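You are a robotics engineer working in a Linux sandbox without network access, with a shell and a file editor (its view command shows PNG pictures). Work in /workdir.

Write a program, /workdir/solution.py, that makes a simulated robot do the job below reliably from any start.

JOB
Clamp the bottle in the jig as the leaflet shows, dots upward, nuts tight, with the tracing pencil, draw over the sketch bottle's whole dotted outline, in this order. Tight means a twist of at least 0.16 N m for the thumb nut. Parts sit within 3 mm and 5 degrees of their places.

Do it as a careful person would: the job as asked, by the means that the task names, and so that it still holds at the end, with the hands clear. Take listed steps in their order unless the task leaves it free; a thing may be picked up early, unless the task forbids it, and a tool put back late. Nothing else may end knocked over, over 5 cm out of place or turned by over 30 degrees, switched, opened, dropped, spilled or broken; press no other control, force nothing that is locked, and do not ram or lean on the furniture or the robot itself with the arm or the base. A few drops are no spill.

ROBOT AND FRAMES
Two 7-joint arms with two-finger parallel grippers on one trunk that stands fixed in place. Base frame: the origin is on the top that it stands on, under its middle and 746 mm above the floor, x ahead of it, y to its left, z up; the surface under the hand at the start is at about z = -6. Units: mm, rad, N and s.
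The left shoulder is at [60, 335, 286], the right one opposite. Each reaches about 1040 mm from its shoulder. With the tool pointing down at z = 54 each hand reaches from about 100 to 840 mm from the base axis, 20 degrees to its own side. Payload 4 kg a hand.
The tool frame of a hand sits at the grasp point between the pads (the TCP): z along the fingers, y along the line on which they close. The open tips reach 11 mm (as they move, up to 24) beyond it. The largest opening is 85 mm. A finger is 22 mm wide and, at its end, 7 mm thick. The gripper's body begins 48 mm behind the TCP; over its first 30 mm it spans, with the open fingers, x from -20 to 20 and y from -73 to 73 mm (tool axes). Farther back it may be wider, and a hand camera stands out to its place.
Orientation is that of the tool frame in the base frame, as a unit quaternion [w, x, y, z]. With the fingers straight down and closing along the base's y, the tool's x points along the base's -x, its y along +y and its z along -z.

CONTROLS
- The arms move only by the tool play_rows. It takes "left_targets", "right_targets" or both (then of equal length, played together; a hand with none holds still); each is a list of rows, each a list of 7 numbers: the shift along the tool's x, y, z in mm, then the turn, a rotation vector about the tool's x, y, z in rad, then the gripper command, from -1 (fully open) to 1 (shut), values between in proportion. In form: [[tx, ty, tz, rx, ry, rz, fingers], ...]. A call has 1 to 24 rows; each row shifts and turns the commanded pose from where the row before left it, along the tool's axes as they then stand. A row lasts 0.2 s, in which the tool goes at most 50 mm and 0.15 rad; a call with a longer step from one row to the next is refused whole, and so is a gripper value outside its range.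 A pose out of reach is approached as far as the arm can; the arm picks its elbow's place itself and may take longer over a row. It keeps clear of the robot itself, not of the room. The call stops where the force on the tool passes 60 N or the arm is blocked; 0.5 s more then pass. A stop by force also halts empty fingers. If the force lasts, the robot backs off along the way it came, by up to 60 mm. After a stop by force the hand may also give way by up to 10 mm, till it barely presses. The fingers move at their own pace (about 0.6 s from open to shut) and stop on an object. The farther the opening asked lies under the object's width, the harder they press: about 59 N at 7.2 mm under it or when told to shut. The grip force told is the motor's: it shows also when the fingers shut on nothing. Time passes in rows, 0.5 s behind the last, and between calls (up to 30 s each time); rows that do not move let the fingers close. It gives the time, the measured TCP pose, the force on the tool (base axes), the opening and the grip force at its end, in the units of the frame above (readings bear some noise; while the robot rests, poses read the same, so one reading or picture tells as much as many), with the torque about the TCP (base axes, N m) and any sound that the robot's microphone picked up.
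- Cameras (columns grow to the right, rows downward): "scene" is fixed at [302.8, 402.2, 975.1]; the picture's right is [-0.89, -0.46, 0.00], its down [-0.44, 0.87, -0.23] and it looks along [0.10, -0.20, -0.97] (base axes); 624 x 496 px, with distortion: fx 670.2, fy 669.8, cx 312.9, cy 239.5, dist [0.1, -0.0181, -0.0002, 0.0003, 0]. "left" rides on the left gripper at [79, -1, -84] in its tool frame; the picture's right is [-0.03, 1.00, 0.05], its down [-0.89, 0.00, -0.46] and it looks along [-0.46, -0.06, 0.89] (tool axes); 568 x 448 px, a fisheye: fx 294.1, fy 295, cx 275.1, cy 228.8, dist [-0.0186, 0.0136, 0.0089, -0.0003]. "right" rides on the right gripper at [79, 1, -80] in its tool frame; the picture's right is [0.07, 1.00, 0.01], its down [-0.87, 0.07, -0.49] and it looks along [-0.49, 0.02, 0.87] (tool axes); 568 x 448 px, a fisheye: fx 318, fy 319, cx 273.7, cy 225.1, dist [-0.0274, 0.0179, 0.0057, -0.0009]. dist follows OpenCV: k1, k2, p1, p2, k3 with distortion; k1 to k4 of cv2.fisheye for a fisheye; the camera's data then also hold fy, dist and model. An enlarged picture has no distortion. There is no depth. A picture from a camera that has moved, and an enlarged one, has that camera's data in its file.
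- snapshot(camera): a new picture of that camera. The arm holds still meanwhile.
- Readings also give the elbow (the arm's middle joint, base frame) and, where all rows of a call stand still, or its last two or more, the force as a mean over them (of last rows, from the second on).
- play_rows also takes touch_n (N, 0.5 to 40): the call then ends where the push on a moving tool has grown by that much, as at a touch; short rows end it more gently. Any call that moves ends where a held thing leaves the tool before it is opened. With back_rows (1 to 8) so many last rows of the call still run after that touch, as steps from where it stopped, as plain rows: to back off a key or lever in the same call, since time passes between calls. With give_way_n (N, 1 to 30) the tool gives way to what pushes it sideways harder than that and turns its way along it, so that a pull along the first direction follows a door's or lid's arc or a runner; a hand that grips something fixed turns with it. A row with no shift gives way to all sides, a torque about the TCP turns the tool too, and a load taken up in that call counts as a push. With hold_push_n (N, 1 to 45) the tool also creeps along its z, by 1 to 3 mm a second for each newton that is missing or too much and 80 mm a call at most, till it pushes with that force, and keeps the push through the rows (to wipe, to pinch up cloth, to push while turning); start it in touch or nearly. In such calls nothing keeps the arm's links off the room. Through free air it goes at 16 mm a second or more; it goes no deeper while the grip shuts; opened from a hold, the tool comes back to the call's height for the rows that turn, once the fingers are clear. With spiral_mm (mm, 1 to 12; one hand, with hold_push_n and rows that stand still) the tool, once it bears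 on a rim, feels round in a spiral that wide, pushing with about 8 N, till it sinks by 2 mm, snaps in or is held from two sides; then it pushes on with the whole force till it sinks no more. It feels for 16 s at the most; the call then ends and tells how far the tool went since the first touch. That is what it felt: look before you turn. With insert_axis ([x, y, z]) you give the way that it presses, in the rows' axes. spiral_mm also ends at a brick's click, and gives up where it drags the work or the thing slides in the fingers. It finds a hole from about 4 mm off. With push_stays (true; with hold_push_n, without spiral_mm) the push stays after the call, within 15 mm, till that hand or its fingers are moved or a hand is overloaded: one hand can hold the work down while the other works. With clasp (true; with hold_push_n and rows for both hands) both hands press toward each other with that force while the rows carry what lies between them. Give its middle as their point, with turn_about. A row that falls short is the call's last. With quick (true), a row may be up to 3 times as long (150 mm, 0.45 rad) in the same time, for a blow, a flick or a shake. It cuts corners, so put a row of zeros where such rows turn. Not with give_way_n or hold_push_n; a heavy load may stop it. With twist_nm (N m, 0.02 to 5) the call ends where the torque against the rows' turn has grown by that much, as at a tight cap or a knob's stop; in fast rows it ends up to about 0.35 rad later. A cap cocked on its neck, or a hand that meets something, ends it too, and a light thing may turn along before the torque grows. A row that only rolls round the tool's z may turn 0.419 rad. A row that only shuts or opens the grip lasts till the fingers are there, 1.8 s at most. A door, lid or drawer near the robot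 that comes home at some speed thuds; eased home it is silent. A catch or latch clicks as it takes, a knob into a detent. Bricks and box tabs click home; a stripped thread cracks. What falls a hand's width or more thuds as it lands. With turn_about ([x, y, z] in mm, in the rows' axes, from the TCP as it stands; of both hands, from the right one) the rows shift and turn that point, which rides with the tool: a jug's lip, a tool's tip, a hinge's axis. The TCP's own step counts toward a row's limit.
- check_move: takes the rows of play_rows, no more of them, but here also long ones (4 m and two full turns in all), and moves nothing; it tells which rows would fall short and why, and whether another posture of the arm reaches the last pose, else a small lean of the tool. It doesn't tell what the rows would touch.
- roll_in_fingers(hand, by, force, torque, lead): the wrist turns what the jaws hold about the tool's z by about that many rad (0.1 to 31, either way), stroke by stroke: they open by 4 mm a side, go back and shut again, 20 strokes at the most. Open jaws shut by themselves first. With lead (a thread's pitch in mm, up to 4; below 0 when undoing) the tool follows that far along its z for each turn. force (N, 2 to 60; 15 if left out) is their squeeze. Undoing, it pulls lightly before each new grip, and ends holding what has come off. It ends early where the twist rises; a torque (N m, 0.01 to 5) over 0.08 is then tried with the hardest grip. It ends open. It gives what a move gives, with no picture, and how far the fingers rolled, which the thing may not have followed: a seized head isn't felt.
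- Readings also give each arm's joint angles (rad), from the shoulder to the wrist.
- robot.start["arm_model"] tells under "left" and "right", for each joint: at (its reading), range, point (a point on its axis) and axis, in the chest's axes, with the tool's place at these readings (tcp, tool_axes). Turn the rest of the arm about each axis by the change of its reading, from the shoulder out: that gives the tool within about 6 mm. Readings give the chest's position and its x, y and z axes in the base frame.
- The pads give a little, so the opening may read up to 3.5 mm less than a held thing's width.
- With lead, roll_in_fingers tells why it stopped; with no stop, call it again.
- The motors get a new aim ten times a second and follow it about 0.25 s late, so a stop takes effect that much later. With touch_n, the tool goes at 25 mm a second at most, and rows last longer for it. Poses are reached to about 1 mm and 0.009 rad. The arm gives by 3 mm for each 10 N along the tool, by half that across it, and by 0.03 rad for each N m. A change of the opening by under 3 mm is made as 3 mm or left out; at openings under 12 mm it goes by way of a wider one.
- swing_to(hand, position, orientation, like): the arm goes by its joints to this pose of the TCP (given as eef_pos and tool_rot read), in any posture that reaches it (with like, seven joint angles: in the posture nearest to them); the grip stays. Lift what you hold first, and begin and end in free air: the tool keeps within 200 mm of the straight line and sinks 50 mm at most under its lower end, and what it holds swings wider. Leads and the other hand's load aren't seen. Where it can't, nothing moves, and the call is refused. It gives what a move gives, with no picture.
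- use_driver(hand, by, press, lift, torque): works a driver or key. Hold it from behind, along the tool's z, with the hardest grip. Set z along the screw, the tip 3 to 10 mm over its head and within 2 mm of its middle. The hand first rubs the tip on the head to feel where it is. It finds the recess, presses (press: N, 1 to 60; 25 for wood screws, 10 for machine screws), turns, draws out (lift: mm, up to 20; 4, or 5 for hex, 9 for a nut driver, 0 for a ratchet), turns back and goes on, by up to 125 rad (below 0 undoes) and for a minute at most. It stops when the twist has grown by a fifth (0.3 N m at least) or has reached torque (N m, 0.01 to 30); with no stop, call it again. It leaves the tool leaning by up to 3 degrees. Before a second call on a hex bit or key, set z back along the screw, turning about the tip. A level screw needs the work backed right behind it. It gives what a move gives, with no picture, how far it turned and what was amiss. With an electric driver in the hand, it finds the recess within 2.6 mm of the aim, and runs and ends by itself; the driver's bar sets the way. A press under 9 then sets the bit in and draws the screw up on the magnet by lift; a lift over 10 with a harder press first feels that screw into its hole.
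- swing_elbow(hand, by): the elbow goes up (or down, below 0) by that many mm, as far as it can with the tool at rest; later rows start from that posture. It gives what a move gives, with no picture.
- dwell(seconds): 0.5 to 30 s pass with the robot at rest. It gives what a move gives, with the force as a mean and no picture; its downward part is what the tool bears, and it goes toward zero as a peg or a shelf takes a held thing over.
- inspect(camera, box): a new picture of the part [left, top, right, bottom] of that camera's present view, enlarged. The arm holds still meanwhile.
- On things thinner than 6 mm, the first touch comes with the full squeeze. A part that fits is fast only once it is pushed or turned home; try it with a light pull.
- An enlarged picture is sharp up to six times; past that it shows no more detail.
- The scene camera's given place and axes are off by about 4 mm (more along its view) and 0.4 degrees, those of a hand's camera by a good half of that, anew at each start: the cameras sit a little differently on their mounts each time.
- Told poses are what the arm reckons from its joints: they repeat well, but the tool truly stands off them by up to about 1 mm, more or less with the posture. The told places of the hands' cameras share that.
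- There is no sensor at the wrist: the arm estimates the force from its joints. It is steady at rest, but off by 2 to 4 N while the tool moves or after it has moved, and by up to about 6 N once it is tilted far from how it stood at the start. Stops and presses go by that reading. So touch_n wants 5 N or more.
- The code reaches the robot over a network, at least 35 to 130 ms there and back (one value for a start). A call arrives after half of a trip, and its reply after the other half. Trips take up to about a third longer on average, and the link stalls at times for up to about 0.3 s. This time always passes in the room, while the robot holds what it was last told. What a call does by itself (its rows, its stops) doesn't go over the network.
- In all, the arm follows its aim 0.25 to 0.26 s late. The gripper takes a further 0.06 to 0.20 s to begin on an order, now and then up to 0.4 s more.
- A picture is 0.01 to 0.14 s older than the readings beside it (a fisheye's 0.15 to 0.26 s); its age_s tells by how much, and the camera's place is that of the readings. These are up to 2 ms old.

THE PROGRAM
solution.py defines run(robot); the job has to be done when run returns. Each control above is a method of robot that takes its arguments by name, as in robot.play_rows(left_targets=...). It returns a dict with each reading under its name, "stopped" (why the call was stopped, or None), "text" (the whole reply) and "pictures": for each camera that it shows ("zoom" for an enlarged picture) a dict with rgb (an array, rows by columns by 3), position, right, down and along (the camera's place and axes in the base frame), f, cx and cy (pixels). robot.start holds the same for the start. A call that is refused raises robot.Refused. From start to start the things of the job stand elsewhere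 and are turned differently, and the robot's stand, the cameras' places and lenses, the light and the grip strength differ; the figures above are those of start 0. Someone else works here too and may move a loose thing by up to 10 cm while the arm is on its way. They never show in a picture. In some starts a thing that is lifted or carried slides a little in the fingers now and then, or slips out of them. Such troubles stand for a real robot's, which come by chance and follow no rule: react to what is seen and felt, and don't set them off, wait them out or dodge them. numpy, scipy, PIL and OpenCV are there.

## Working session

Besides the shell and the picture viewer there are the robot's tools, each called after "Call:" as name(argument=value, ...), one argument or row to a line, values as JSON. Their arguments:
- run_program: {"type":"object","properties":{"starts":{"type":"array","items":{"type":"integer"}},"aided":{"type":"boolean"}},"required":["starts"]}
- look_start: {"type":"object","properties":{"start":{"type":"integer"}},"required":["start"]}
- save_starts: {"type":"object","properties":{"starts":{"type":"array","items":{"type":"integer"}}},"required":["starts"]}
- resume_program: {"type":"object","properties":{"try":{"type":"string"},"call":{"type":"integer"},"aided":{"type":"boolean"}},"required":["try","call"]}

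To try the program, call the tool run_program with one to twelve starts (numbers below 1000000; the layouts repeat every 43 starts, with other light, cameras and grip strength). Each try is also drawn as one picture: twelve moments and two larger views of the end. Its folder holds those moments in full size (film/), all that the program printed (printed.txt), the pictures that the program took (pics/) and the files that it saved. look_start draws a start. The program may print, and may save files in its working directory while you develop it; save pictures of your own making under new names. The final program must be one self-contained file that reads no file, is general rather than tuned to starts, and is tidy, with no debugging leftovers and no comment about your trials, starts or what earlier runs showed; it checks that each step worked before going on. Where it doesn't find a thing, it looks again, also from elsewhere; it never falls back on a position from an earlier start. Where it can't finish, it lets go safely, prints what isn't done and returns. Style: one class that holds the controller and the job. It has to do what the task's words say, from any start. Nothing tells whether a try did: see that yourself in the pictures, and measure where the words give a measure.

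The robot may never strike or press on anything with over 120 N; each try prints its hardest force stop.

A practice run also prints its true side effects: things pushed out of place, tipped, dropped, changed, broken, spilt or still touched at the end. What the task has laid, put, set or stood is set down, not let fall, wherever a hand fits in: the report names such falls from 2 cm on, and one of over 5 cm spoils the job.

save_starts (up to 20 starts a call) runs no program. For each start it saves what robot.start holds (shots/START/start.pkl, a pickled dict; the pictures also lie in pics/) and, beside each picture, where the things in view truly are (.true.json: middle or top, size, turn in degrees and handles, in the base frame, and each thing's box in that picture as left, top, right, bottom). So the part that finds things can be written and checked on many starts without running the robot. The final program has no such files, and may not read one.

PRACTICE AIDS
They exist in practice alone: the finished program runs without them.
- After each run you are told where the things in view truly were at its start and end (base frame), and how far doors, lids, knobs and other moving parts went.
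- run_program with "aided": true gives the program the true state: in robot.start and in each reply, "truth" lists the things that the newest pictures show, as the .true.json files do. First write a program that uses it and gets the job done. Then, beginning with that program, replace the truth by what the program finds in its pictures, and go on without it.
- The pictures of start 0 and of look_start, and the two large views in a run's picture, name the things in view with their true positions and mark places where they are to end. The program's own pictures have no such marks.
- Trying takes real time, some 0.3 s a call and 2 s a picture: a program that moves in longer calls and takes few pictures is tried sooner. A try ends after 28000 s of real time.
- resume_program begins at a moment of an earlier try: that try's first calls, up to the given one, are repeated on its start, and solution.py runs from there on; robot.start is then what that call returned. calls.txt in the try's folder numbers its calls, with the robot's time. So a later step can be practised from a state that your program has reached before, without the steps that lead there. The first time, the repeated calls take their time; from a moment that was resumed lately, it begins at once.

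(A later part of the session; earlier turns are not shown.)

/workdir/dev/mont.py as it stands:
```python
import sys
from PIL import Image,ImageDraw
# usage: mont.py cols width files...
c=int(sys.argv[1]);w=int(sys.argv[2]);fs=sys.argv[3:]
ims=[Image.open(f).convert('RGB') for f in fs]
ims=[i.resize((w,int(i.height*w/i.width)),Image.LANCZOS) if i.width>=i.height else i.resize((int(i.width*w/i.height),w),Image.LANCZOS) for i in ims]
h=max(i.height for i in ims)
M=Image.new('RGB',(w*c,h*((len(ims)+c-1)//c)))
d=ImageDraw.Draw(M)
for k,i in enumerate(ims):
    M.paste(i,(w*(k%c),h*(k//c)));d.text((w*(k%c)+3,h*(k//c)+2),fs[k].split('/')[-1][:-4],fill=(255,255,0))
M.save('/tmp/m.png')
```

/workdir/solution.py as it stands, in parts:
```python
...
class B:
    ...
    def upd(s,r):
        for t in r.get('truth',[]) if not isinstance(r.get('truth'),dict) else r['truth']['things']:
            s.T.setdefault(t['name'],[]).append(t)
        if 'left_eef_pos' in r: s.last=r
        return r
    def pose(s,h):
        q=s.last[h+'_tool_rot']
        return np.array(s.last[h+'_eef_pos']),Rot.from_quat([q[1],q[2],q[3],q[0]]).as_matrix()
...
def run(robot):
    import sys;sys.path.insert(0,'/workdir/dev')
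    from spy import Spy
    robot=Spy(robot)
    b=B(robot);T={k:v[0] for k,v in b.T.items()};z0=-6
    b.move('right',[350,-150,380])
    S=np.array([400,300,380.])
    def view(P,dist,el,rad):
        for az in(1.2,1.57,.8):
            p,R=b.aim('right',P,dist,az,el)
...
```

View /tmp/m.png

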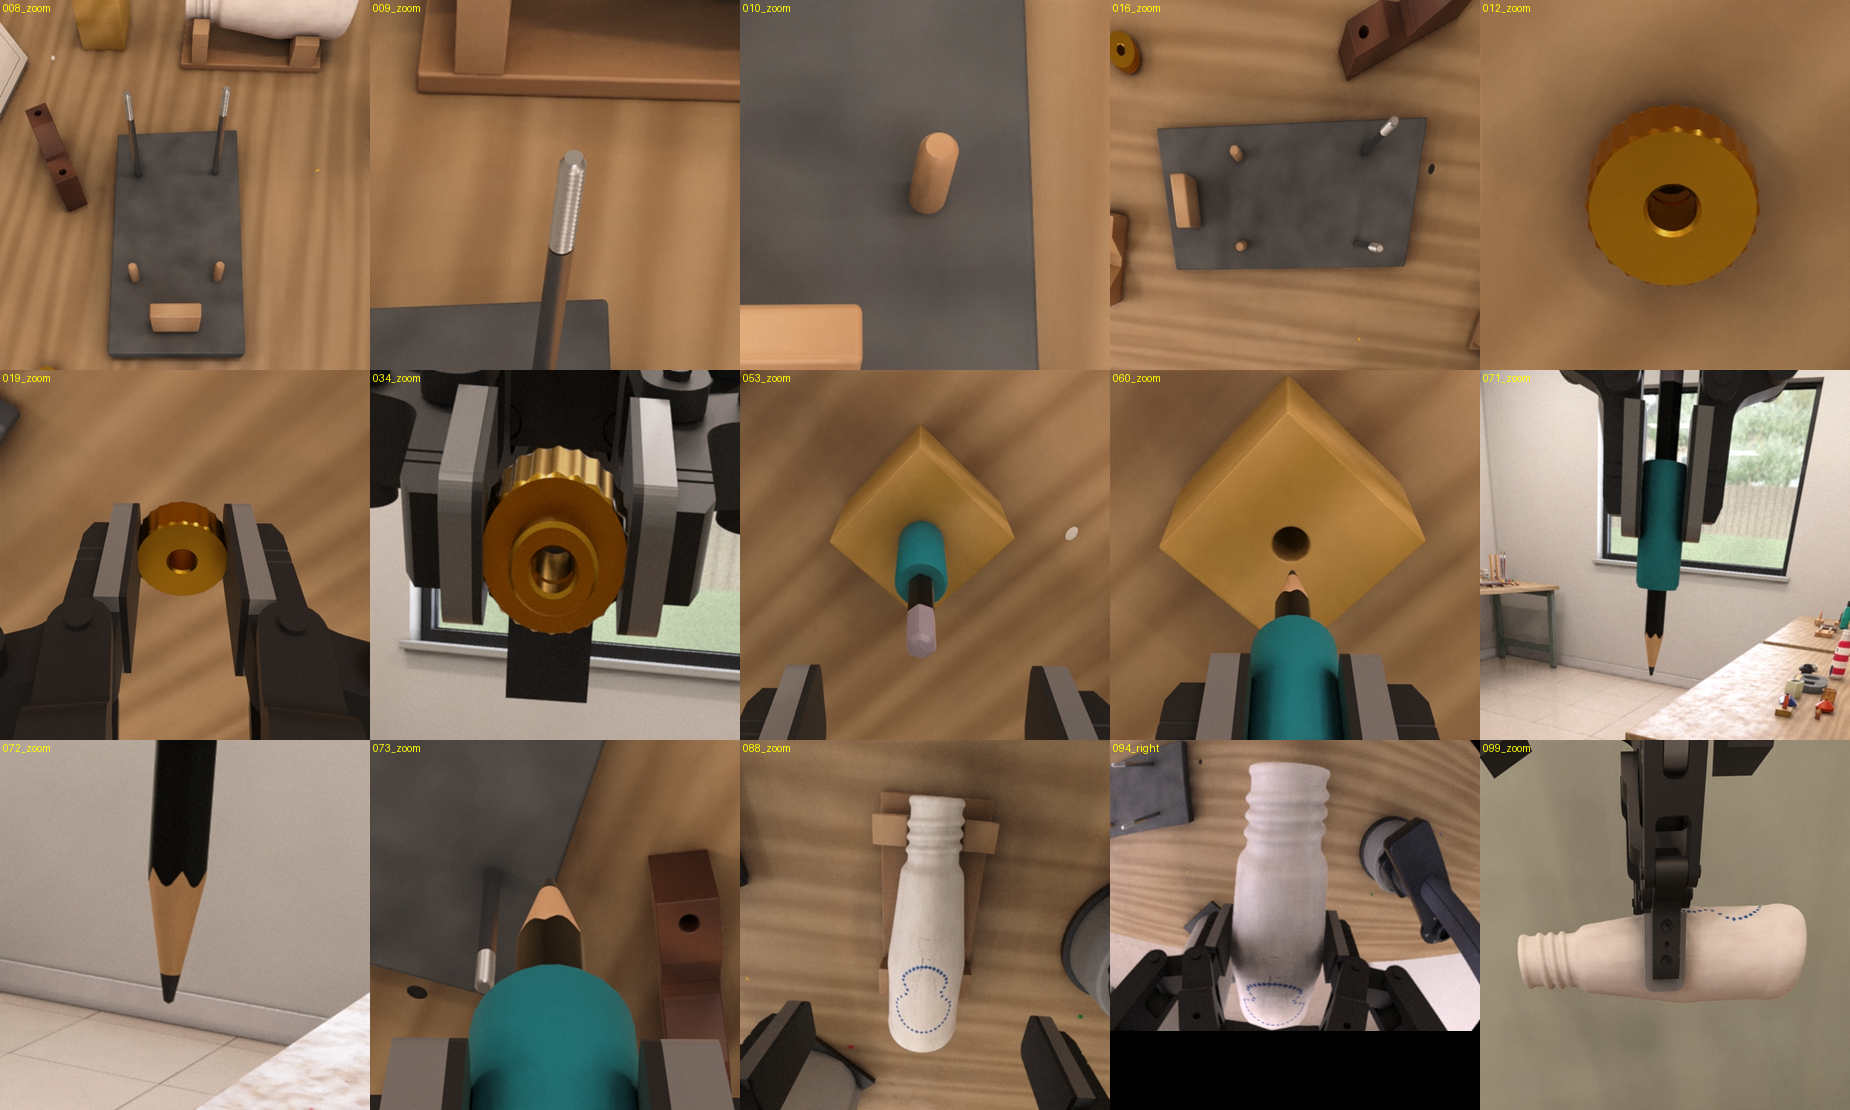

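```bash
cd /workdir
cd shots; python3 ../dev/mont.py 4 440 14/pics/000_scene.png 16/pics/000_scene.png 29/pics/000_scene.png 17/pics/000_scene.png 16/pics/000_right.png 29/pics/000_left.png 17/pics/000_left.png 17/pics/000_right.png 13/pics/000_scene.png 130/pics/000_scene.png 28/pics/000_scene.png 35/pics/000_scene.png
```

```text
(no output)
```

View /tmp/m.png

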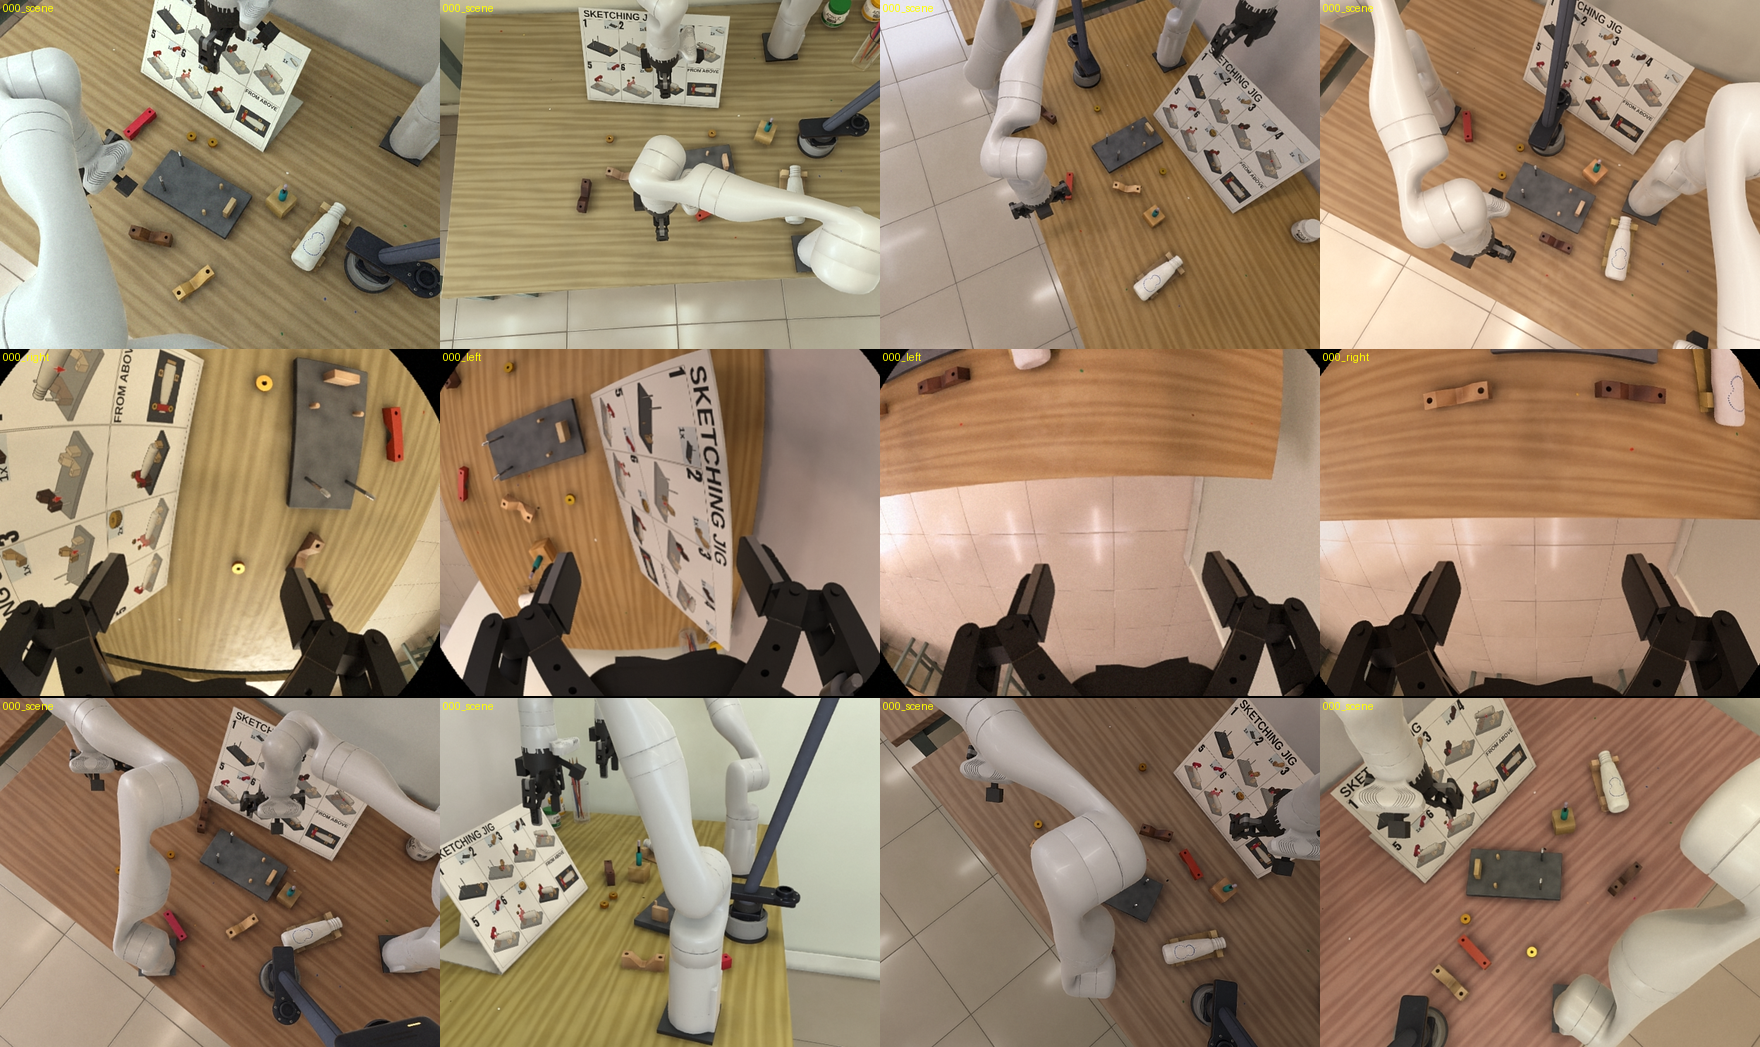

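```bash
cd /workdir
mkdir -p src; cat > src/a_geometry.py <<'E'
"""Builds the sketching jig, clamps the bottle in it and traces the bottle's dotted outline.

Lengths are in mm and angles in rad. A pose is a 4 x 4 matrix in the base frame.
"""
import itertools
from functools import lru_cache

import cv2
import numpy as np
from scipy import ndimage
from scipy.spatial import ConvexHull, cKDTree
from scipy.spatial.transform import Rotation

HANDS = ("left", "right")
X, Y, Z = np.eye(3)


# ---------------------------------------------------------------- poses and cameras

def shift(x=0.0, y=0.0, z=0.0):
    pose = np.eye(4)
    pose[:3, 3] = x, y, z
    return pose


def turn(vector):
    pose = np.eye(4)
    pose[:3, :3] = Rotation.from_rotvec(vector).as_matrix()
    return pose


def flat_pose(x, y, z, yaw):
    return shift(x, y, z) @ turn(yaw * Z)


def inverse(pose):
    return np.linalg.inv(pose)


def carried(pose, points):
    return np.asarray(points, float) @ pose[:3, :3].T + pose[:3, 3]


def yaw_of(pose):
    return np.arctan2(pose[1, 0], pose[0, 0])


def rotation_vector(pose):
    return Rotation.from_matrix(pose[:3, :3]).as_rotvec()


def gap(a, b):
    """Distance and angle between two poses."""
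    return norm(a[:3, 3] - b[:3, 3]), norm(rotation_vector(inverse(a) @ b))


def norm(v):
    return np.linalg.norm(v, axis=-1)


def unit(v):
    return v / (norm(v)[..., None] + 1e-12)


def nudged(pose, frame, twist):
    """The pose after a shift and a turn given in the axes, and about the origin, of frame."""
    return frame @ shift(*twist[:3]) @ turn(twist[3:]) @ inverse(frame) @ pose


def told_camera_pose(picture):
    pose = shift(*picture["position"])
    axes = np.column_stack([picture["right"], picture["down"], picture["along"]])
    pose[:3, :3] = Rotation.from_matrix(axes).as_matrix()
    return pose


def project(view, points):
    """Pixels of base-frame points in a view (a picture that carries its camera's pose)."""
    p = (points - view["pose"][:3, 3]) @ view["pose"][:3, :3]
    k = view.get("dist")
    if view.get("model") == "fisheye":
        r = norm(p[..., :2]) + 1e-9
        t = np.minimum(np.arctan2(r, p[..., 2]), 1.6)
        t2 = t * t
        xy = p[..., :2] * (t * (1 + t2 * (k[0] + t2 * (k[1] + t2 * (k[2] + t2 * k[3])))) / r)[..., None]
    else:
        xy = np.clip(p[..., :2] / np.maximum(p[..., 2:], 1e-3), -20, 20)
        if k is not None:
            r2 = np.minimum((xy * xy).sum(-1, keepdims=True), 1.5)
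            xy = xy * (1 + r2 * (k[0] + r2 * (k[1] + r2 * k[4])))
    return xy * [view["f"], view.get("fy", view["f"])] + [view["cx"], view["cy"]]


def in_picture(view, pixels, margin=2):
    height, width = view["rgb"].shape[:2]
    return ((pixels > margin) & (pixels < [width - 1 - margin, height - 1 - margin])).all(-1)


def sight_lines(view, pixels):
    """Unit rays through pixels of an undistorted view."""
    xy = (np.asarray(pixels, float) - [view["cx"], view["cy"]]) / view["f"]
    return unit(np.concatenate([xy, np.ones_like(xy[..., :1])], -1)) @ view["pose"][:3, :3].T


def sample(image, pixels):
    pixels = pixels.astype(np.float32)
    return cv2.remap(image, pixels[..., 0], pixels[..., 1], cv2.INTER_LINEAR, borderMode=cv2.BORDER_REPLICATE)


def tones(view, blur):
    """The smoothed logarithm of a view's colours, in which contrast doesn't depend on the light."""
    blur = round(float(2 ** (round(2 * np.log2(max(blur, 0.7))) / 2)), 2)
    store = view.setdefault("tones", {})
    if blur not in store:
        store[blur] = np.log(cv2.GaussianBlur(view["rgb"].astype(np.float32), (0, 0), blur) + 30)
    return store[blur]
E
cat > src/c_fit.py <<'E'


# ---------------------------------------------------------------- fitting shapes to pictures

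def hidden(points, eye, bodies):
    """Which points the bodies, as (solids, pose) pairs, screen from the eye."""
    screened = np.zeros(len(points), bool)
    for solids, pose in bodies:
        back = inverse(pose)
        local, local_eye = carried(back, points), carried(back, eye)
        for faces in solids:
            start = local @ faces[:, :3].T + faces[:, 3] + 0.15
            slope = (local_eye - local) @ faces[:, :3].T + 1e-9
            cut = -start / slope
            screened |= np.where(slope < 0, cut, 0).max(1).clip(0) < np.where(slope > 0, cut, 1).min(1)
    return screened


def outline(shape, eye):
    """Points and tangents of a shape's edges and of its silhouette from an eye in its own frame."""
    points, tangents = [shape["edges"][:, :3]], [shape["edges"][:, 3:]]
    for frame, height, radius, slope in shape["rounds"]:
        e = carried(inverse(frame), eye)
        cosine = (radius + slope * (e[2] - height)) / (np.hypot(e[0], e[1]) + 1e-9)
        ok = np.abs(cosine) < 0.9
        for side in (-1, 1):
            angle = np.arctan2(e[1], e[0]) + side * np.arccos(cosine[ok])
            out = np.outer(np.cos(angle), X) + np.outer(np.sin(angle), Y)
            points.append(carried(frame, out * radius[ok, None] + np.outer(height[ok], Z)))
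            tangents.append(unit(out * slope[ok, None] + Z) @ frame[:3, :3].T)
    return np.vstack(points), np.vstack(tangents)


def edge_profiles(shape, pose, views, frame, reach, others, steps=15):
    """Contrast across the visible edges of a shape, sampled to reach mm on either side of them.

    Gives, for each edge point, the contrasts, the spacing of the samples in mm, and how far the edge
    moves for each part of a twist in frame.
    """
    found = [(np.zeros((0, 2 * steps + 1)), np.zeros(0), np.zeros((0, 6)))]
    for view in views:
        eye = view["pose"][:3, 3]
        points, tangents = outline(shape, carried(inverse(pose), eye))
        points, tangents = carried(pose, points), tangents @ pose[:3, :3].T
        across = np.cross(tangents, unit(points - eye))
        ok = in_picture(view, project(view, points), 5) & (norm(across) > 0.2)
        ok[ok] = ~hidden(points[ok], eye, [(shape["solids"], pose), *view["screens"], *others])
        if not ok.any():
            continue
        points, tangents, across = points[ok], tangents[ok], unit(across[ok])
        pixels = project(view, points)
        along = unit(project(view, points + 0.1 * tangents) - pixels)
        per_mm = (project(view, points + 0.1 * across) - pixels) * 10
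        per_mm -= along * (per_mm * along).sum(1, keepdims=True)
        scale = np.median(norm(per_mm))
        spacing = max(reach / steps, 0.3 / scale)
        blur = max(1.0, 0.8 * spacing * scale)
        line = pixels[:, None] + per_mm[:, None] * (np.arange(-steps, steps + 1) * spacing)[:, None]
        image = tones(view, blur)
        over, beside = blur * unit(per_mm)[:, None], 1.5 * blur * along[:, None]
        ahead = [sample(image, line + over + k * beside) for k in (-1, 0, 1)]
        behind = [sample(image, line - over + k * beside) for k in (-1, 0, 1)]
        contrast = norm(sum(ahead) - sum(behind)) / 3
        askew = norm(ahead[2] + behind[2] - ahead[0] - behind[0]) / 3
        lever = np.cross(points - frame[:3, 3], across)
        found.append(((contrast - askew).clip(0), np.full(len(points), spacing),
                      np.hstack([across @ frame[:3, :3], lever @ frame[:3, :3]])))
    return [np.concatenate(part) for part in zip(*found)]


def search_pose(shape, pose, views, frame, spans, others=()):
    """The pose with the strongest edges among all twists in frame that stay within spans."""
    spans = np.asarray(spans, float)
    reach = norm(spans[:3]) + 0.5 * norm(spans[3:]) * shape["radius"]
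    contrast, spacing, motion = edge_profiles(shape, pose, views, frame, reach, others, steps=24)
    if len(contrast) < 12:
        return pose
    some = slice(None, None, 1 + len(contrast) // 350)
    merit = np.pad(contrast / (contrast + 0.06), ((0, 0), (1, 1)))[some]
    counts = (25, 25, 25, 11, 11, 11) if np.count_nonzero(spans[:3]) < 3 else (17, 17, 17, 5, 5, 5)
    ranges = [np.linspace(-s, s, n) if s else [0.0] for s, n in zip(spans, counts)]
    twists = np.stack(np.meshgrid(*ranges), -1).reshape(-1, 6)
    cells = (twists @ (motion / spacing[:, None])[some].T + 25.5).astype(int).clip(0, 50)
    return nudged(pose, frame, twists[merit[np.arange(len(merit)), cells].sum(1).argmax()])


def nearest_edges(contrast, spacing):
    """For each profile the offset in mm of its best peak near the middle, and that peak's contrast."""
    steps = contrast.shape[1] // 2
    left, middle, right = contrast[:, :-2], contrast[:, 1:-1], contrast[:, 2:]
    offsets = np.arange(1 - steps, steps)
    merit = np.where((middle >= left) & (middle > right), middle / (middle + 0.08), 0)
    best = np.arange(len(contrast)), (merit * np.exp(-2 * (offsets / steps) ** 2)).argmax(1)
    bend = np.minimum(left[best] + right[best] - 2 * middle[best], -1e-9)
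    fraction = (0.5 * (left[best] - right[best]) / bend).clip(-0.5, 0.5)
    return (offsets[best[1]] + fraction) * spacing, np.where(merit[best] > 0, middle[best], 0)


def refine_pose(shape, pose, views, frame, slack, others=(), reaches=(2.0, 1.2, 1.0)):
    """Least-squares fit to the nearest edges; slack is how much each part of a twist in frame may give.

    Gives the pose and its support: the share of visible edge points that have an edge in the pictures.
    """
    stiffness = 1 / np.maximum(slack, 1e-7) ** 2
    total, support = np.zeros(6), 0.0
    for reach in reaches:
        contrast, spacing, motion = edge_profiles(shape, pose, views, frame, reach, others)
        if len(contrast) < 12:
            return pose, 0.0
        offset, strength = nearest_edges(contrast, spacing)
        noise = np.maximum(3 * spacing, shape["vague"])
        twist = np.zeros(6)
        for width in (3, 2, 1, 1):
            miss = (offset - motion @ twist) / (width * noise)
            weight = strength ** 2 / (strength ** 2 + 0.04 ** 2) / (1 + miss ** 2) ** 2 / (2 * noise) ** 2
            normal = (motion.T * weight) @ motion + np.diag(stiffness)
            twist = np.linalg.solve(normal, motion.T @ (weight * offset) - stiffness * total)
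        pose, total = nudged(pose, frame, twist), total + twist
        support = np.mean((np.abs(offset - motion @ twist) < 1.7 * noise) & (strength > 0.035))
    return pose, float(support)
E
cat > dev/vz.py <<'E'
import json,glob,os,sys,numpy as np,cv2
from PIL import Image
def lib(*names):
    g={}
    for f in sorted(glob.glob('/workdir/src/*.py')):
        if not names or os.path.basename(f)[0] in names: exec(compile(open(f).read(),f,'exec'),g)
    return g
def load(f,G):
    if not os.path.exists(f):
        r,n=f.split(':');f=glob.glob(f'/workdir/runs/{r}_*/pics/{int(n):03d}_*.png')[0]
    v=json.load(open(f[:-4]+'.json'));v['rgb']=np.array(Image.open(f).convert('RGB'));v['pose']=G['told_camera_pose'](v);v['screens']=[];v['file']=f
    return v
def overlay(G,v,items,others=(),k=1):
    im=cv2.resize(v['rgb'],None,fx=k,fy=k,interpolation=cv2.INTER_CUBIC)
    for shape,pose in items:
        eye=v['pose'][:3,3];P,_=G['outline'](shape,G['carried'](np.linalg.inv(pose),eye));P=G['carried'](pose,P)
        P=P[~G['hidden'](P,eye,[(shape['solids'],pose),*v['screens'],*others])]
        for u in G['project'](v,P):
            if abs(u).max()<5000: cv2.circle(im,(int(((u[0]+.5)*k-.5)*16),int(((u[1]+.5)*k-.5)*16)),16,(0,255,0),-1,cv2.LINE_AA,4)
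    return im
def mont(ims,cols,w,out='/tmp/m.png'):
    ims=[cv2.resize(i,None,fx=w/max(i.shape[:2]),fy=w/max(i.shape[:2]),interpolation=cv2.INTER_AREA) for i in ims]
    h=max(i.shape[0] for i in ims);M=np.zeros((h*((len(ims)+cols-1)//cols),w*cols,3),np.uint8)
    for k,i in enumerate(ims):M[h*(k//cols):h*(k//cols)+i.shape[0],w*(k%cols):w*(k%cols)+i.shape[1]]=i if i.ndim==3 else i[...,None]
    Image.fromarray(M).save(out)
E
cat > /tmp/a.py <<'E'
import sys;sys.path.insert(0,'/workdir/dev')
from vz import *
G=lib('a','c');globals().update(G)
def toolpose(run,n,h):
    last=None
    for l in open(glob.glob(f'/workdir/runs/{run}_*/spy.jsonl')[0]):
        e=json.loads(l);r=e.get('r',{})
        if h+'_eef_pos' in r:last=r
        if r.get('file','').startswith(f'pics/{n:03d}_'):break
    q=last[h+'_tool_rot'];T=shift(*last[h+'_eef_pos']);T[:3,:3]=Rotation.from_quat(q[1:]+q[:1]).as_matrix();return T
def ortho(run,n,h,plane,off,u0,u1,v0,v1,s):
    v=load(f'{run}:{n}',G);T=toolpose(run,n,h)
    U,V=np.meshgrid(np.arange(u0,u1,1/s),np.arange(v0,v1,1/s))
    e=carried(inverse(T),v['pose'][:3,3])
    P=np.stack([U,0*U+off*np.sign(e[1]),V],-1) if plane=='xz' else np.stack([0*U+off*np.sign(e[0]),U,V],-1)
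    im=sample((255*(v['rgb']/255.)**.6).astype(np.uint8),project(v,carried(T,P))).copy()
    g=10 if s>3 else 20
    for u in range(-200,200,g):
        if u0<=u<u1:im[::3,int((u-u0)*s)]=(0,255,255);cv2.putText(im,str(u),(int((u-u0)*s)+1,10),0,.33,(255,255,0))
        if v0<=u<v1:im[int((u-v0)*s),::3]=(0,255,255);cv2.putText(im,str(u),(1,int((u-v0)*s)-1),0,.33,(255,255,0))
    return im
ims=[ortho('007',8,'left','xz',0,-100,120,-190,30,2.6),ortho('007',11,'left','yz',11,-110,110,-190,30,2.6),ortho('007',16,'left','yz',11,-72,72,-110,34,4),
 ortho('007',41,'left','xz',12,-55,55,-10,40,5.2),ortho('007',72,'left','xz',11,-55,55,-10,40,5.2),ortho('007',106,'left','xz',11,-75,35,-10,40,5.2),
 ortho('009',71,'left','yz',0,-30,30,-30,85,5),ortho('009',31,'left','yz',0,-24,24,0,30,12)]
mont(ims[:3]+[np.vstack(ims[3:5]),np.vstack([ims[5],ims[7][:312,:572]]),ims[6]],3,572)
v=load('/workdir/shots/130/pics/000_scene.png',G)
for px in[(418,258),(553,0),(511,279),(437,329)]:
    u=cv2.undistortPoints(np.array([[px]],float),np.array([[v['f'],0,v['cx']],[0,v['fy'],v['cy']],[0,0,1]]),np.array(v['dist']))[0,0]
    d=v['pose'][:3,:3]@[*u,1];e=v['pose'][:3,3];print(px,(e-d*e[1]/d[1]).round())
E
python3 /tmp/a.py
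```

```text
(418, 258) [ 34.   0. 124.]
(553, 0) [-110.    0.  527.]
(511, 279) [-115.    0.  109.]
(437, 329) [-9.  0. -6.]
```

View /tmp/m.png

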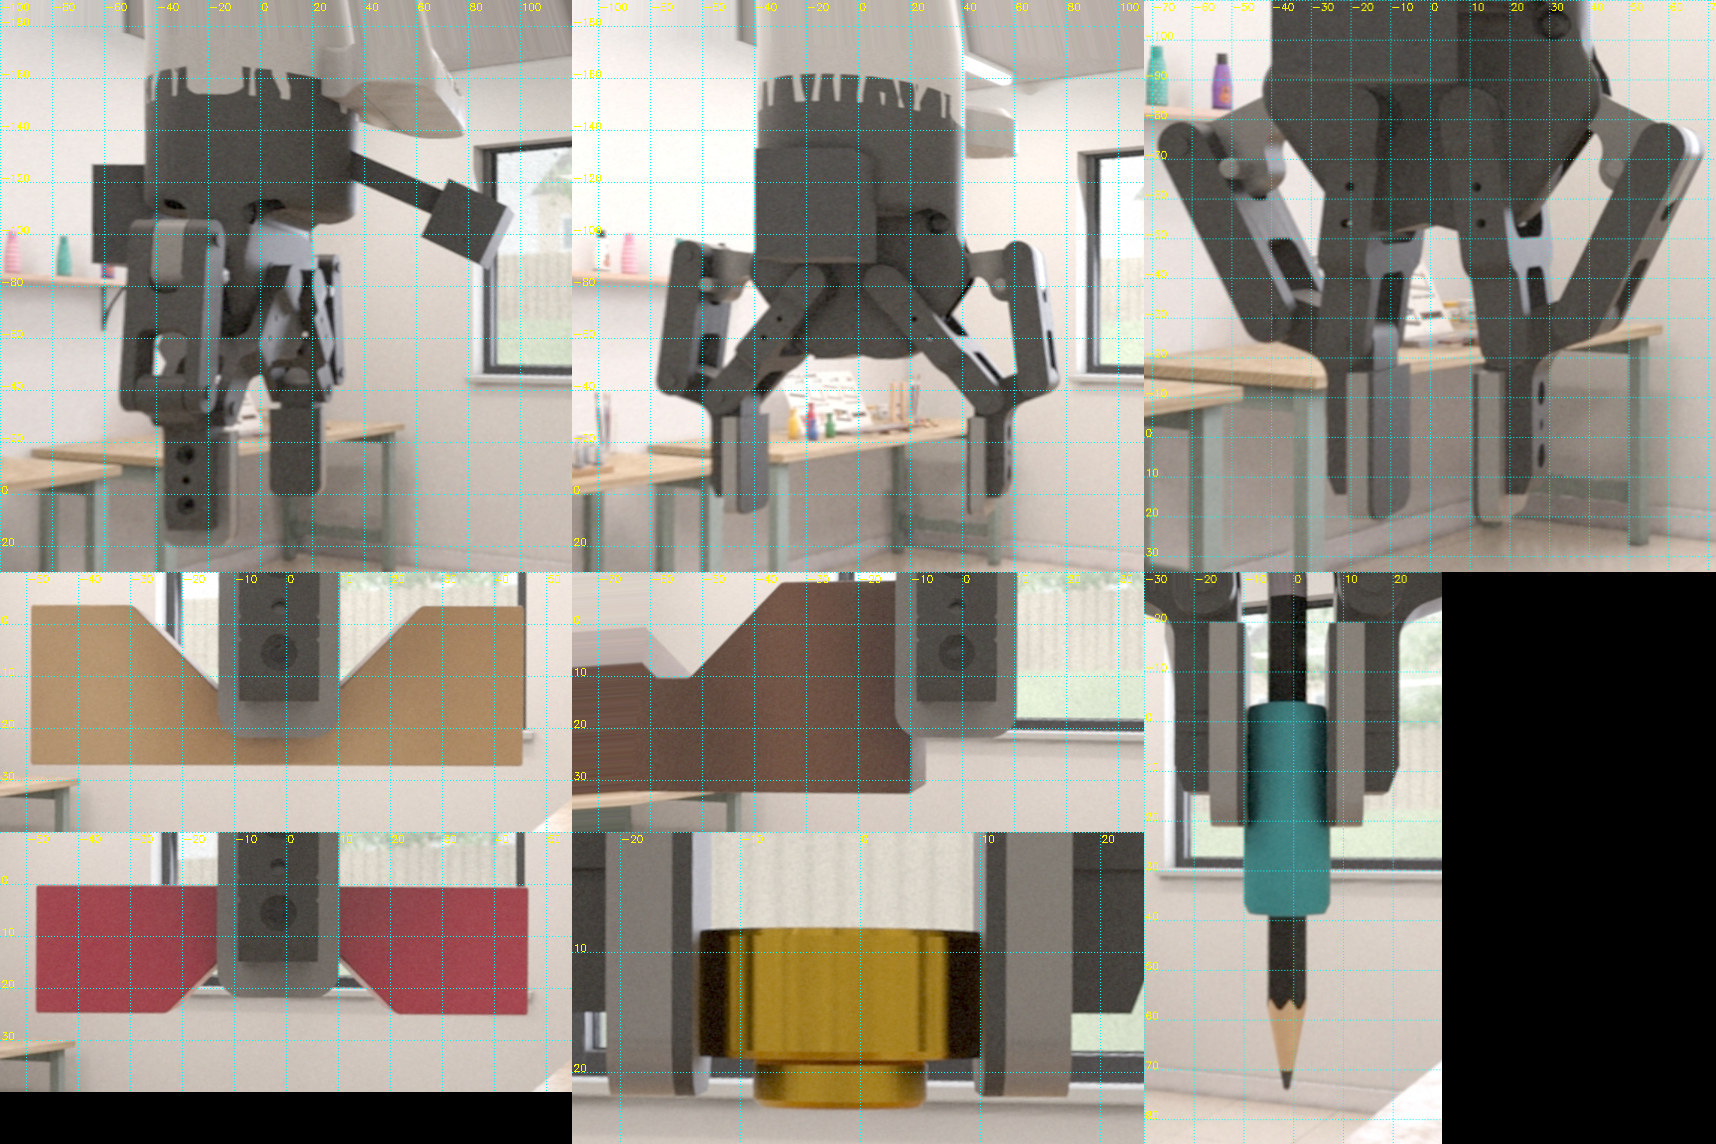

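```bash
cd /workdir
cat > src/b_shapes.py <<'E'


# ---------------------------------------------------------------- shapes of the kit and of the hand
# A shape has sampled edges, round surfaces whose silhouette depends on the eye, and convex solids.
# Its frame lies under its middle, with x along its length.

HOLE_OFFSET = 35.0
PLATE_TOP, PEG_TOP, STUD_TOP = 12.0, 34.0, 100.0
PEG_X, STUD_X, STOP_X = 45.0, -70.0, 86.0
NUT_HEIGHT = 14.0
PAD_LENGTH, PAD_WIDTH, PAD_THICKNESS = 37.5, 22.0, 7.0


def hull(points):
    return np.unique(ConvexHull(np.asarray(points, float)).equations.round(5), axis=0)


def segment(a, b, spacing=1.5):
    a, b = np.asarray(a, float), np.asarray(b, float)
    count = int(np.clip(norm(b - a) / spacing, 2, 60))
    inset = min(1.5 / norm(b - a), 0.3)
    points = a + np.outer(np.linspace(inset, 1 - inset, count), b - a)
    return np.hstack([points, np.tile(unit(b - a), (count, 1))])


def circle(centre, radius, count):
    angles = np.linspace(0, 2 * np.pi, count, endpoint=False)
    out = np.outer(np.cos(angles), X) + np.outer(np.sin(angles), Y)
    return np.hstack([centre + radius * out, np.cross(Z, out)])


def prism(profile, near, far, pieces=None, spacing=1.5):
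    """A polygon in x and z, drawn out along y; pieces are its convex parts."""
    edges = []
    for (x0, z0), (x1, z1) in zip(profile, profile[1:] + profile[:1]):
        edges += [segment((x0, y, z0), (x1, y, z1), spacing) for y in (near, far)]
        edges.append(segment((x0, near, z0), (x0, far, z0), spacing))
    solids = [hull([(x, y, z) for x, z in piece for y in (near, far)]) for piece in pieces or [profile]]
    return dict(edges=edges, solids=solids)


def block(x0, x1, y0, y1, z0, z1, spacing=1.5):
    return prism([(x0, z0), (x1, z0), (x1, z1), (x0, z1)], y0, y1, spacing=spacing)


def lathe(frame, profile, spacing=1.5):
    """A round body along the z of frame; profile lists heights and radii."""
    heights, radii = np.transpose(profile)
    at = np.arange(heights[0] + spacing / 2, heights[-1], spacing)
    slope = (np.interp(at + 0.1, heights, radii) - np.interp(at - 0.1, heights, radii)) / 0.2
    rings = np.vstack([circle(h * Z, r, 12)[:, :3] for h, r in profile])
    return dict(rounds=[(frame, at, np.interp(at, heights, radii), slope)], solids=[hull(carried(frame, rings))])


def rims(*circles):
    return dict(edges=[circle(*c) for c in circles])


def assemble(*pieces, radius=50.0, vague=0.25):
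    """One shape of several pieces; vague is how closely, in mm, real edges follow it."""
    shape = {key: [item for piece in pieces for item in piece.get(key, [])] for key in ("edges", "rounds", "solids")}
    return dict(shape, edges=np.vstack([np.zeros((0, 6)), *shape["edges"]]), radius=radius, vague=vague)


def notched_block(width, height, mouth, depth, bore, notch_up):
    """A chock or the clamp bar: a block with a V notch and a hole at each end."""
    floor, level = mouth - depth, height - depth
    half = [(46, 0), (46, height), (mouth, height), (floor, level)]
    profile = half + [(-x, z) for x, z in reversed(half)]
    pieces = [[(-46, 0), (46, 0), (46, level), (-46, level)], half + [(floor, 0)],
              [(-x, z) for x, z in half + [(floor, 0)]]]
    if not notch_up:
        profile, *pieces = [[(x, height - z) for x, z in p] for p in (profile, *pieces)]
    holes = rims(*[((x, 0, height), bore / 2, 30) for x in (-HOLE_OFFSET, HOLE_OFFSET)])
    return dict(assemble(prism(profile, -width / 2, width / 2, pieces), holes), width=width, height=height)


def jig_shape(stop_top=48.0, stop_half=20.0, stop_end=98.0, peg=4.0):
    pieces = [block(-115, 115, -60, 60, 0, PLATE_TOP, 4), block(STOP_X, stop_end, -stop_half, stop_half, PLATE_TOP, stop_top)]
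    for y in (-HOLE_OFFSET, HOLE_OFFSET):
        pieces += [lathe(shift(PEG_X, y), [(PLATE_TOP, peg), (PEG_TOP - 2.5, peg), (PEG_TOP, peg - 1.2)], 1.0),
                   lathe(shift(STUD_X, y), [(PLATE_TOP, 3), (STUD_TOP - 2, 3), (STUD_TOP, 2)], 2.5),
                   rims(((PEG_X, y, PLATE_TOP), peg, 20), ((PEG_X, y, PEG_TOP), peg - 1.2, 12),
                        ((STUD_X, y, STUD_TOP), 2, 12))]
    return assemble(*pieces, radius=130.0)


def tip_reach(opening):
    """How far the finger tips reach beyond the TCP."""
    return np.sqrt(57.15 ** 2 - (opening / 2 - 5.2) ** 2) - 32.7


SHAPES = {
    "jig base": jig_shape(),
    "belly chock": notched_block(24, 30, 27, 22, 8.8, True),
    "neck chock": notched_block(22, 40, 22, 18, 6.8, True),
    "clamp bar": notched_block(22, 24, 21.6, 16, 6.8, False),
    "thumb nut": dict(assemble(lathe(np.eye(4), [(4, 11.8), (NUT_HEIGHT, 11.8)]),
                               rims((NUT_HEIGHT * Z, 11.6, 70), (4 * Z, 11.7, 50), (NUT_HEIGHT * Z, 3.8, 40)),
                               radius=12.0), width=24, height=NUT_HEIGHT),
}
E
cat >> dev/vz.py <<'E'
def spy(run):
    d=run if os.path.isdir(run) else glob.glob(f'/workdir/runs/{run}_*')[0]
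    return [json.loads(l) for l in open(d+'/spy.jsonl')]
def toolpose(run,n,h):
    from scipy.spatial.transform import Rotation
    last=None
    for e in spy(run):
        r=e.get('r',{})
        if h+'_eef_pos' in r:last=r
        if r.get('file','').startswith(f'pics/{n:03d}_'):break
    q=last[h+'_tool_rot'];T=np.eye(4);T[:3,3]=last[h+'_eef_pos'];T[:3,:3]=Rotation.from_quat(q[1:]+q[:1]).as_matrix();return T,last[h+'_opening']
E
cat > /tmp/a.py <<'E'
import sys;sys.path.insert(0,'/workdir/dev')
from vz import *
G=lib('a','b','c');globals().update(G)
np.set_printoptions(precision=2,suppress=True,linewidth=200)
plate=assemble(block(-115,115,-60,60,0,12,3),radius=130)
vs=[load('008:8',G),load('008:16',G),load('004:11',G)]
Js=[flat_pose(343,252,-6,np.radians(52))]*2+[flat_pose(183,-44,-8,np.radians(78))]
for v,J in zip(vs,Js):
    P=search_pose(plate,J,[v],J,[14,14,0,0,0,.04]);P=search_pose(plate,P,[v],P,[4,4,6,0,0,.01])
    P,s=refine_pose(plate,P,[v],P,[9,9,9,.004,.004,.05]);print(s,(inverse(J)@P)[:3,3],rotation_vector(inverse(J)@P)*57.3)
    v['pose']=inverse(P)@v['pose']
def tri(obs):
    A=np.zeros((3,3));b=np.zeros(3)
    for v,px in obs:
        d=sight_lines(v,px);M=np.eye(3)-np.outer(d,d);A+=M;b+=M@v['pose'][:3,3]
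    return np.linalg.solve(A,b)
k=568/370
a=lambda x,y:(vs[0],(x*k,y*k));b=lambda x,y:(vs[1],((x-1110)*k,y*k))
print('stud',tri([a(127,93),b(1395,120)]),tri([a(227,88),b(1380,248)]))
print('peg',tri([a(132,267),b(1234,150)]),tri([a(220,265),b(1240,246)]))
print('stop',tri([a(150,305),b(1186,174)]),tri([a(150,318),b(1170,174)]),tri([a(201,317),b(1177,227)]))
mont([overlay(G,v,[(SHAPES['jig base'],np.eye(4))],k=1) for v in vs],3,600)
E
python3 /tmp/a.py
```

```text
0.8911290322580645 [ 0.15 -0.32  8.34] [-0.05  0.26 -0.36]
0.965 [ 0.57 -1.5   8.31] [ 0.03 -0.02 -0.49]
0.9584905660377359 [0.45 0.07 4.16] [ 0.11 -0.03 -0.45]
stud [-66.17 -37.64  93.7 ] [-66.36  36.8   93.35]
peg [ 44.01 -37.91  34.77] [43.66 36.75 35.02]
stop [ 83.14 -20.63  45.51] [ 95.3  -20.32  48.91] [95.09 19.37 49.76]
```

```bash
cd /workdir; sed -i 's/^HOLE_OFFSET = 35.0/HOLE_OFFSET = 37.0/' src/b_shapes.py; cat > dev/parfit.py <<'E'
import sys;sys.path.insert(0,'/workdir/dev')
from vz import *
G=lib('a','b','c');globals().update(G)
np.set_printoptions(precision=2,suppress=True,linewidth=200)
def merit(shape,items,reach):
    s=0;n=0
    for v,P in items:
        c,_,_=edge_profiles(shape,P,[v],P,reach,(),steps=1);c=c[:,1];s+=(c/(c+.15)).sum();n+=len(c)
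    return s-.25*n
def parfit(make,par,items,slack,spans=(2,1,.5)):
    for span in spans:
        sh=make(**par)
        res=[refine_pose(sh,P,[v],P,slack,reaches=(max(span*1.5,1),1)) for v,P in items]
        items=[(v,r[0]) for (v,_),r in zip(items,res)]
        for k in par:
            c=par[k]+np.linspace(-span,span,17)*(.4 if par[k]<10 and par[k]>0 else 1)
            par[k]=round(float(c[np.argmax([merit(make(**{**par,k:x}),items,span/6) for x in c])]),2)
    print(par,[round(r[1],2) for r in res])
    return make(**par),items
def seat(sh,v,P,s=6):
    P=search_pose(sh,P,[v],P,[s,s,0,0,0,.05]);P=search_pose(sh,P,[v],P,[2.5,2.5,4,0,0,.01]);return P
E
cat > /tmp/a.py <<'E'
import sys;sys.path.insert(0,'/workdir/dev')
from parfit import *
def mk(pt,pegt,px,sx,stx,ho,**k):
    G.update(PLATE_TOP=pt,PEG_TOP=pegt,PEG_X=px,STUD_X=sx,STOP_X=stx,HOLE_OFFSET=ho);return jig_shape(**k)
par=dict(pt=17,pegt=40,px=44,sx=-66,stx=83,ho=37,stop_top=53,stop_half=20,stop_end=95,peg=4)
vs=[load(x,G) for x in('008:8','008:16','004:11')]
Js=[flat_pose(343,252,-6,np.radians(52))]*2+[flat_pose(183,-44,-8,np.radians(78))]
sh,items=parfit(mk,par,[(v,seat(mk(**par),v,J,10)) for v,J in zip(vs,Js)],[9,9,9,.004,.004,.05],(3,2,1,.5))
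for (v,P),J in zip(items,Js):print((inverse(J)@P)[:3,3],rotation_vector(inverse(J)@P)*57.3)
ims=[overlay(G,v,[(sh,P)]) for v,P in items[:2]]+[overlay(G,load('008:9',G),[(sh,items[0][1])],k=2)[400:900,400:850],overlay(G,load('008:10',G),[(sh,items[0][1])],k=2)[350:700,420:770]]
def mkb(w,h,up):
    def f(mouth,depth,bore,ho):G['HOLE_OFFSET']=ho;return notched_block(w,h,mouth,depth,bore,up)
    return f
R=np.radians
for f,par,obs in((mkb(24,30,True),dict(mouth=27,depth=22,bore=8.8,ho=37),[('007:31',flat_pose(421,430,-6,R(124))),('004:12',flat_pose(195,206,-8,R(7)))]),
  (mkb(22,40,True),dict(mouth=22,depth=18,bore=6.8,ho=37),[('004:14',flat_pose(414,-167,-8,R(117))),('008:8',flat_pose(383,109,-6,R(75)))]),
  (mkb(22,24,False),dict(mouth=21.6,depth=16,bore=6.8,ho=37),[('007:62',flat_pose(466,514,-6,R(57))),('004:13',flat_pose(52,176,-8,R(43)))])):
    it=[(load(n,G),P) for n,P in obs]
    sh,it=parfit(f,par,[(v,seat(f(**par),v,P,10)) for v,P in it],[9,9,9,.004,.004,.05],(1,.5,.3))
    print([(inverse(o[1])@i[1])[:3,3] for o,i in zip(obs,it)])
mont(ims,4,440)
E
time python3 /tmp/a.py
```

```text
{'pt': 16.5, 'pegt': 40.56, 'px': 43.8, 'sx': -65.81, 'stx': 83.94, 'ho': 37.18, 'stop_top': 52.56, 'stop_half': 20.25, 'stop_end': 95.25, 'peg': 4.08} [0.92, 0.94, 0.91]
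[ 0.91 -0.82  5.79] [-0.21 -0.28 -0.39]
[ 0.73 -2.09  5.22] [ 0.08 -0.13 -0.46]
[ 0.27 -0.3   0.81] [ 0.02 -0.05 -0.45]
{'mouth': 26.81, 'depth': 21.5, 'bore': 8.67, 'ho': 37.06} [0.89, 0.97]
[array([ 1.54, -1.11,  3.17]), array([ 0.55, -0.09,  0.94])]
{'mouth': 21.38, 'depth': 18.14, 'bore': 6.69, 'ho': 37.16} [0.97, 0.99]
[array([-2.28,  0.  , -1.75]), array([-1.8 , -0.82,  1.31])]
{'mouth': 21.5, 'depth': 17.0, 'bore': 7.09, 'ho': 37.16} [1.0, 0.99]
[array([ 2.75, -0.1 ,  2.9 ]), array([ 1.76,  0.77, -2.24])]
real	0m11.979s
user	0m12.129s
sys	0m0.476s
```

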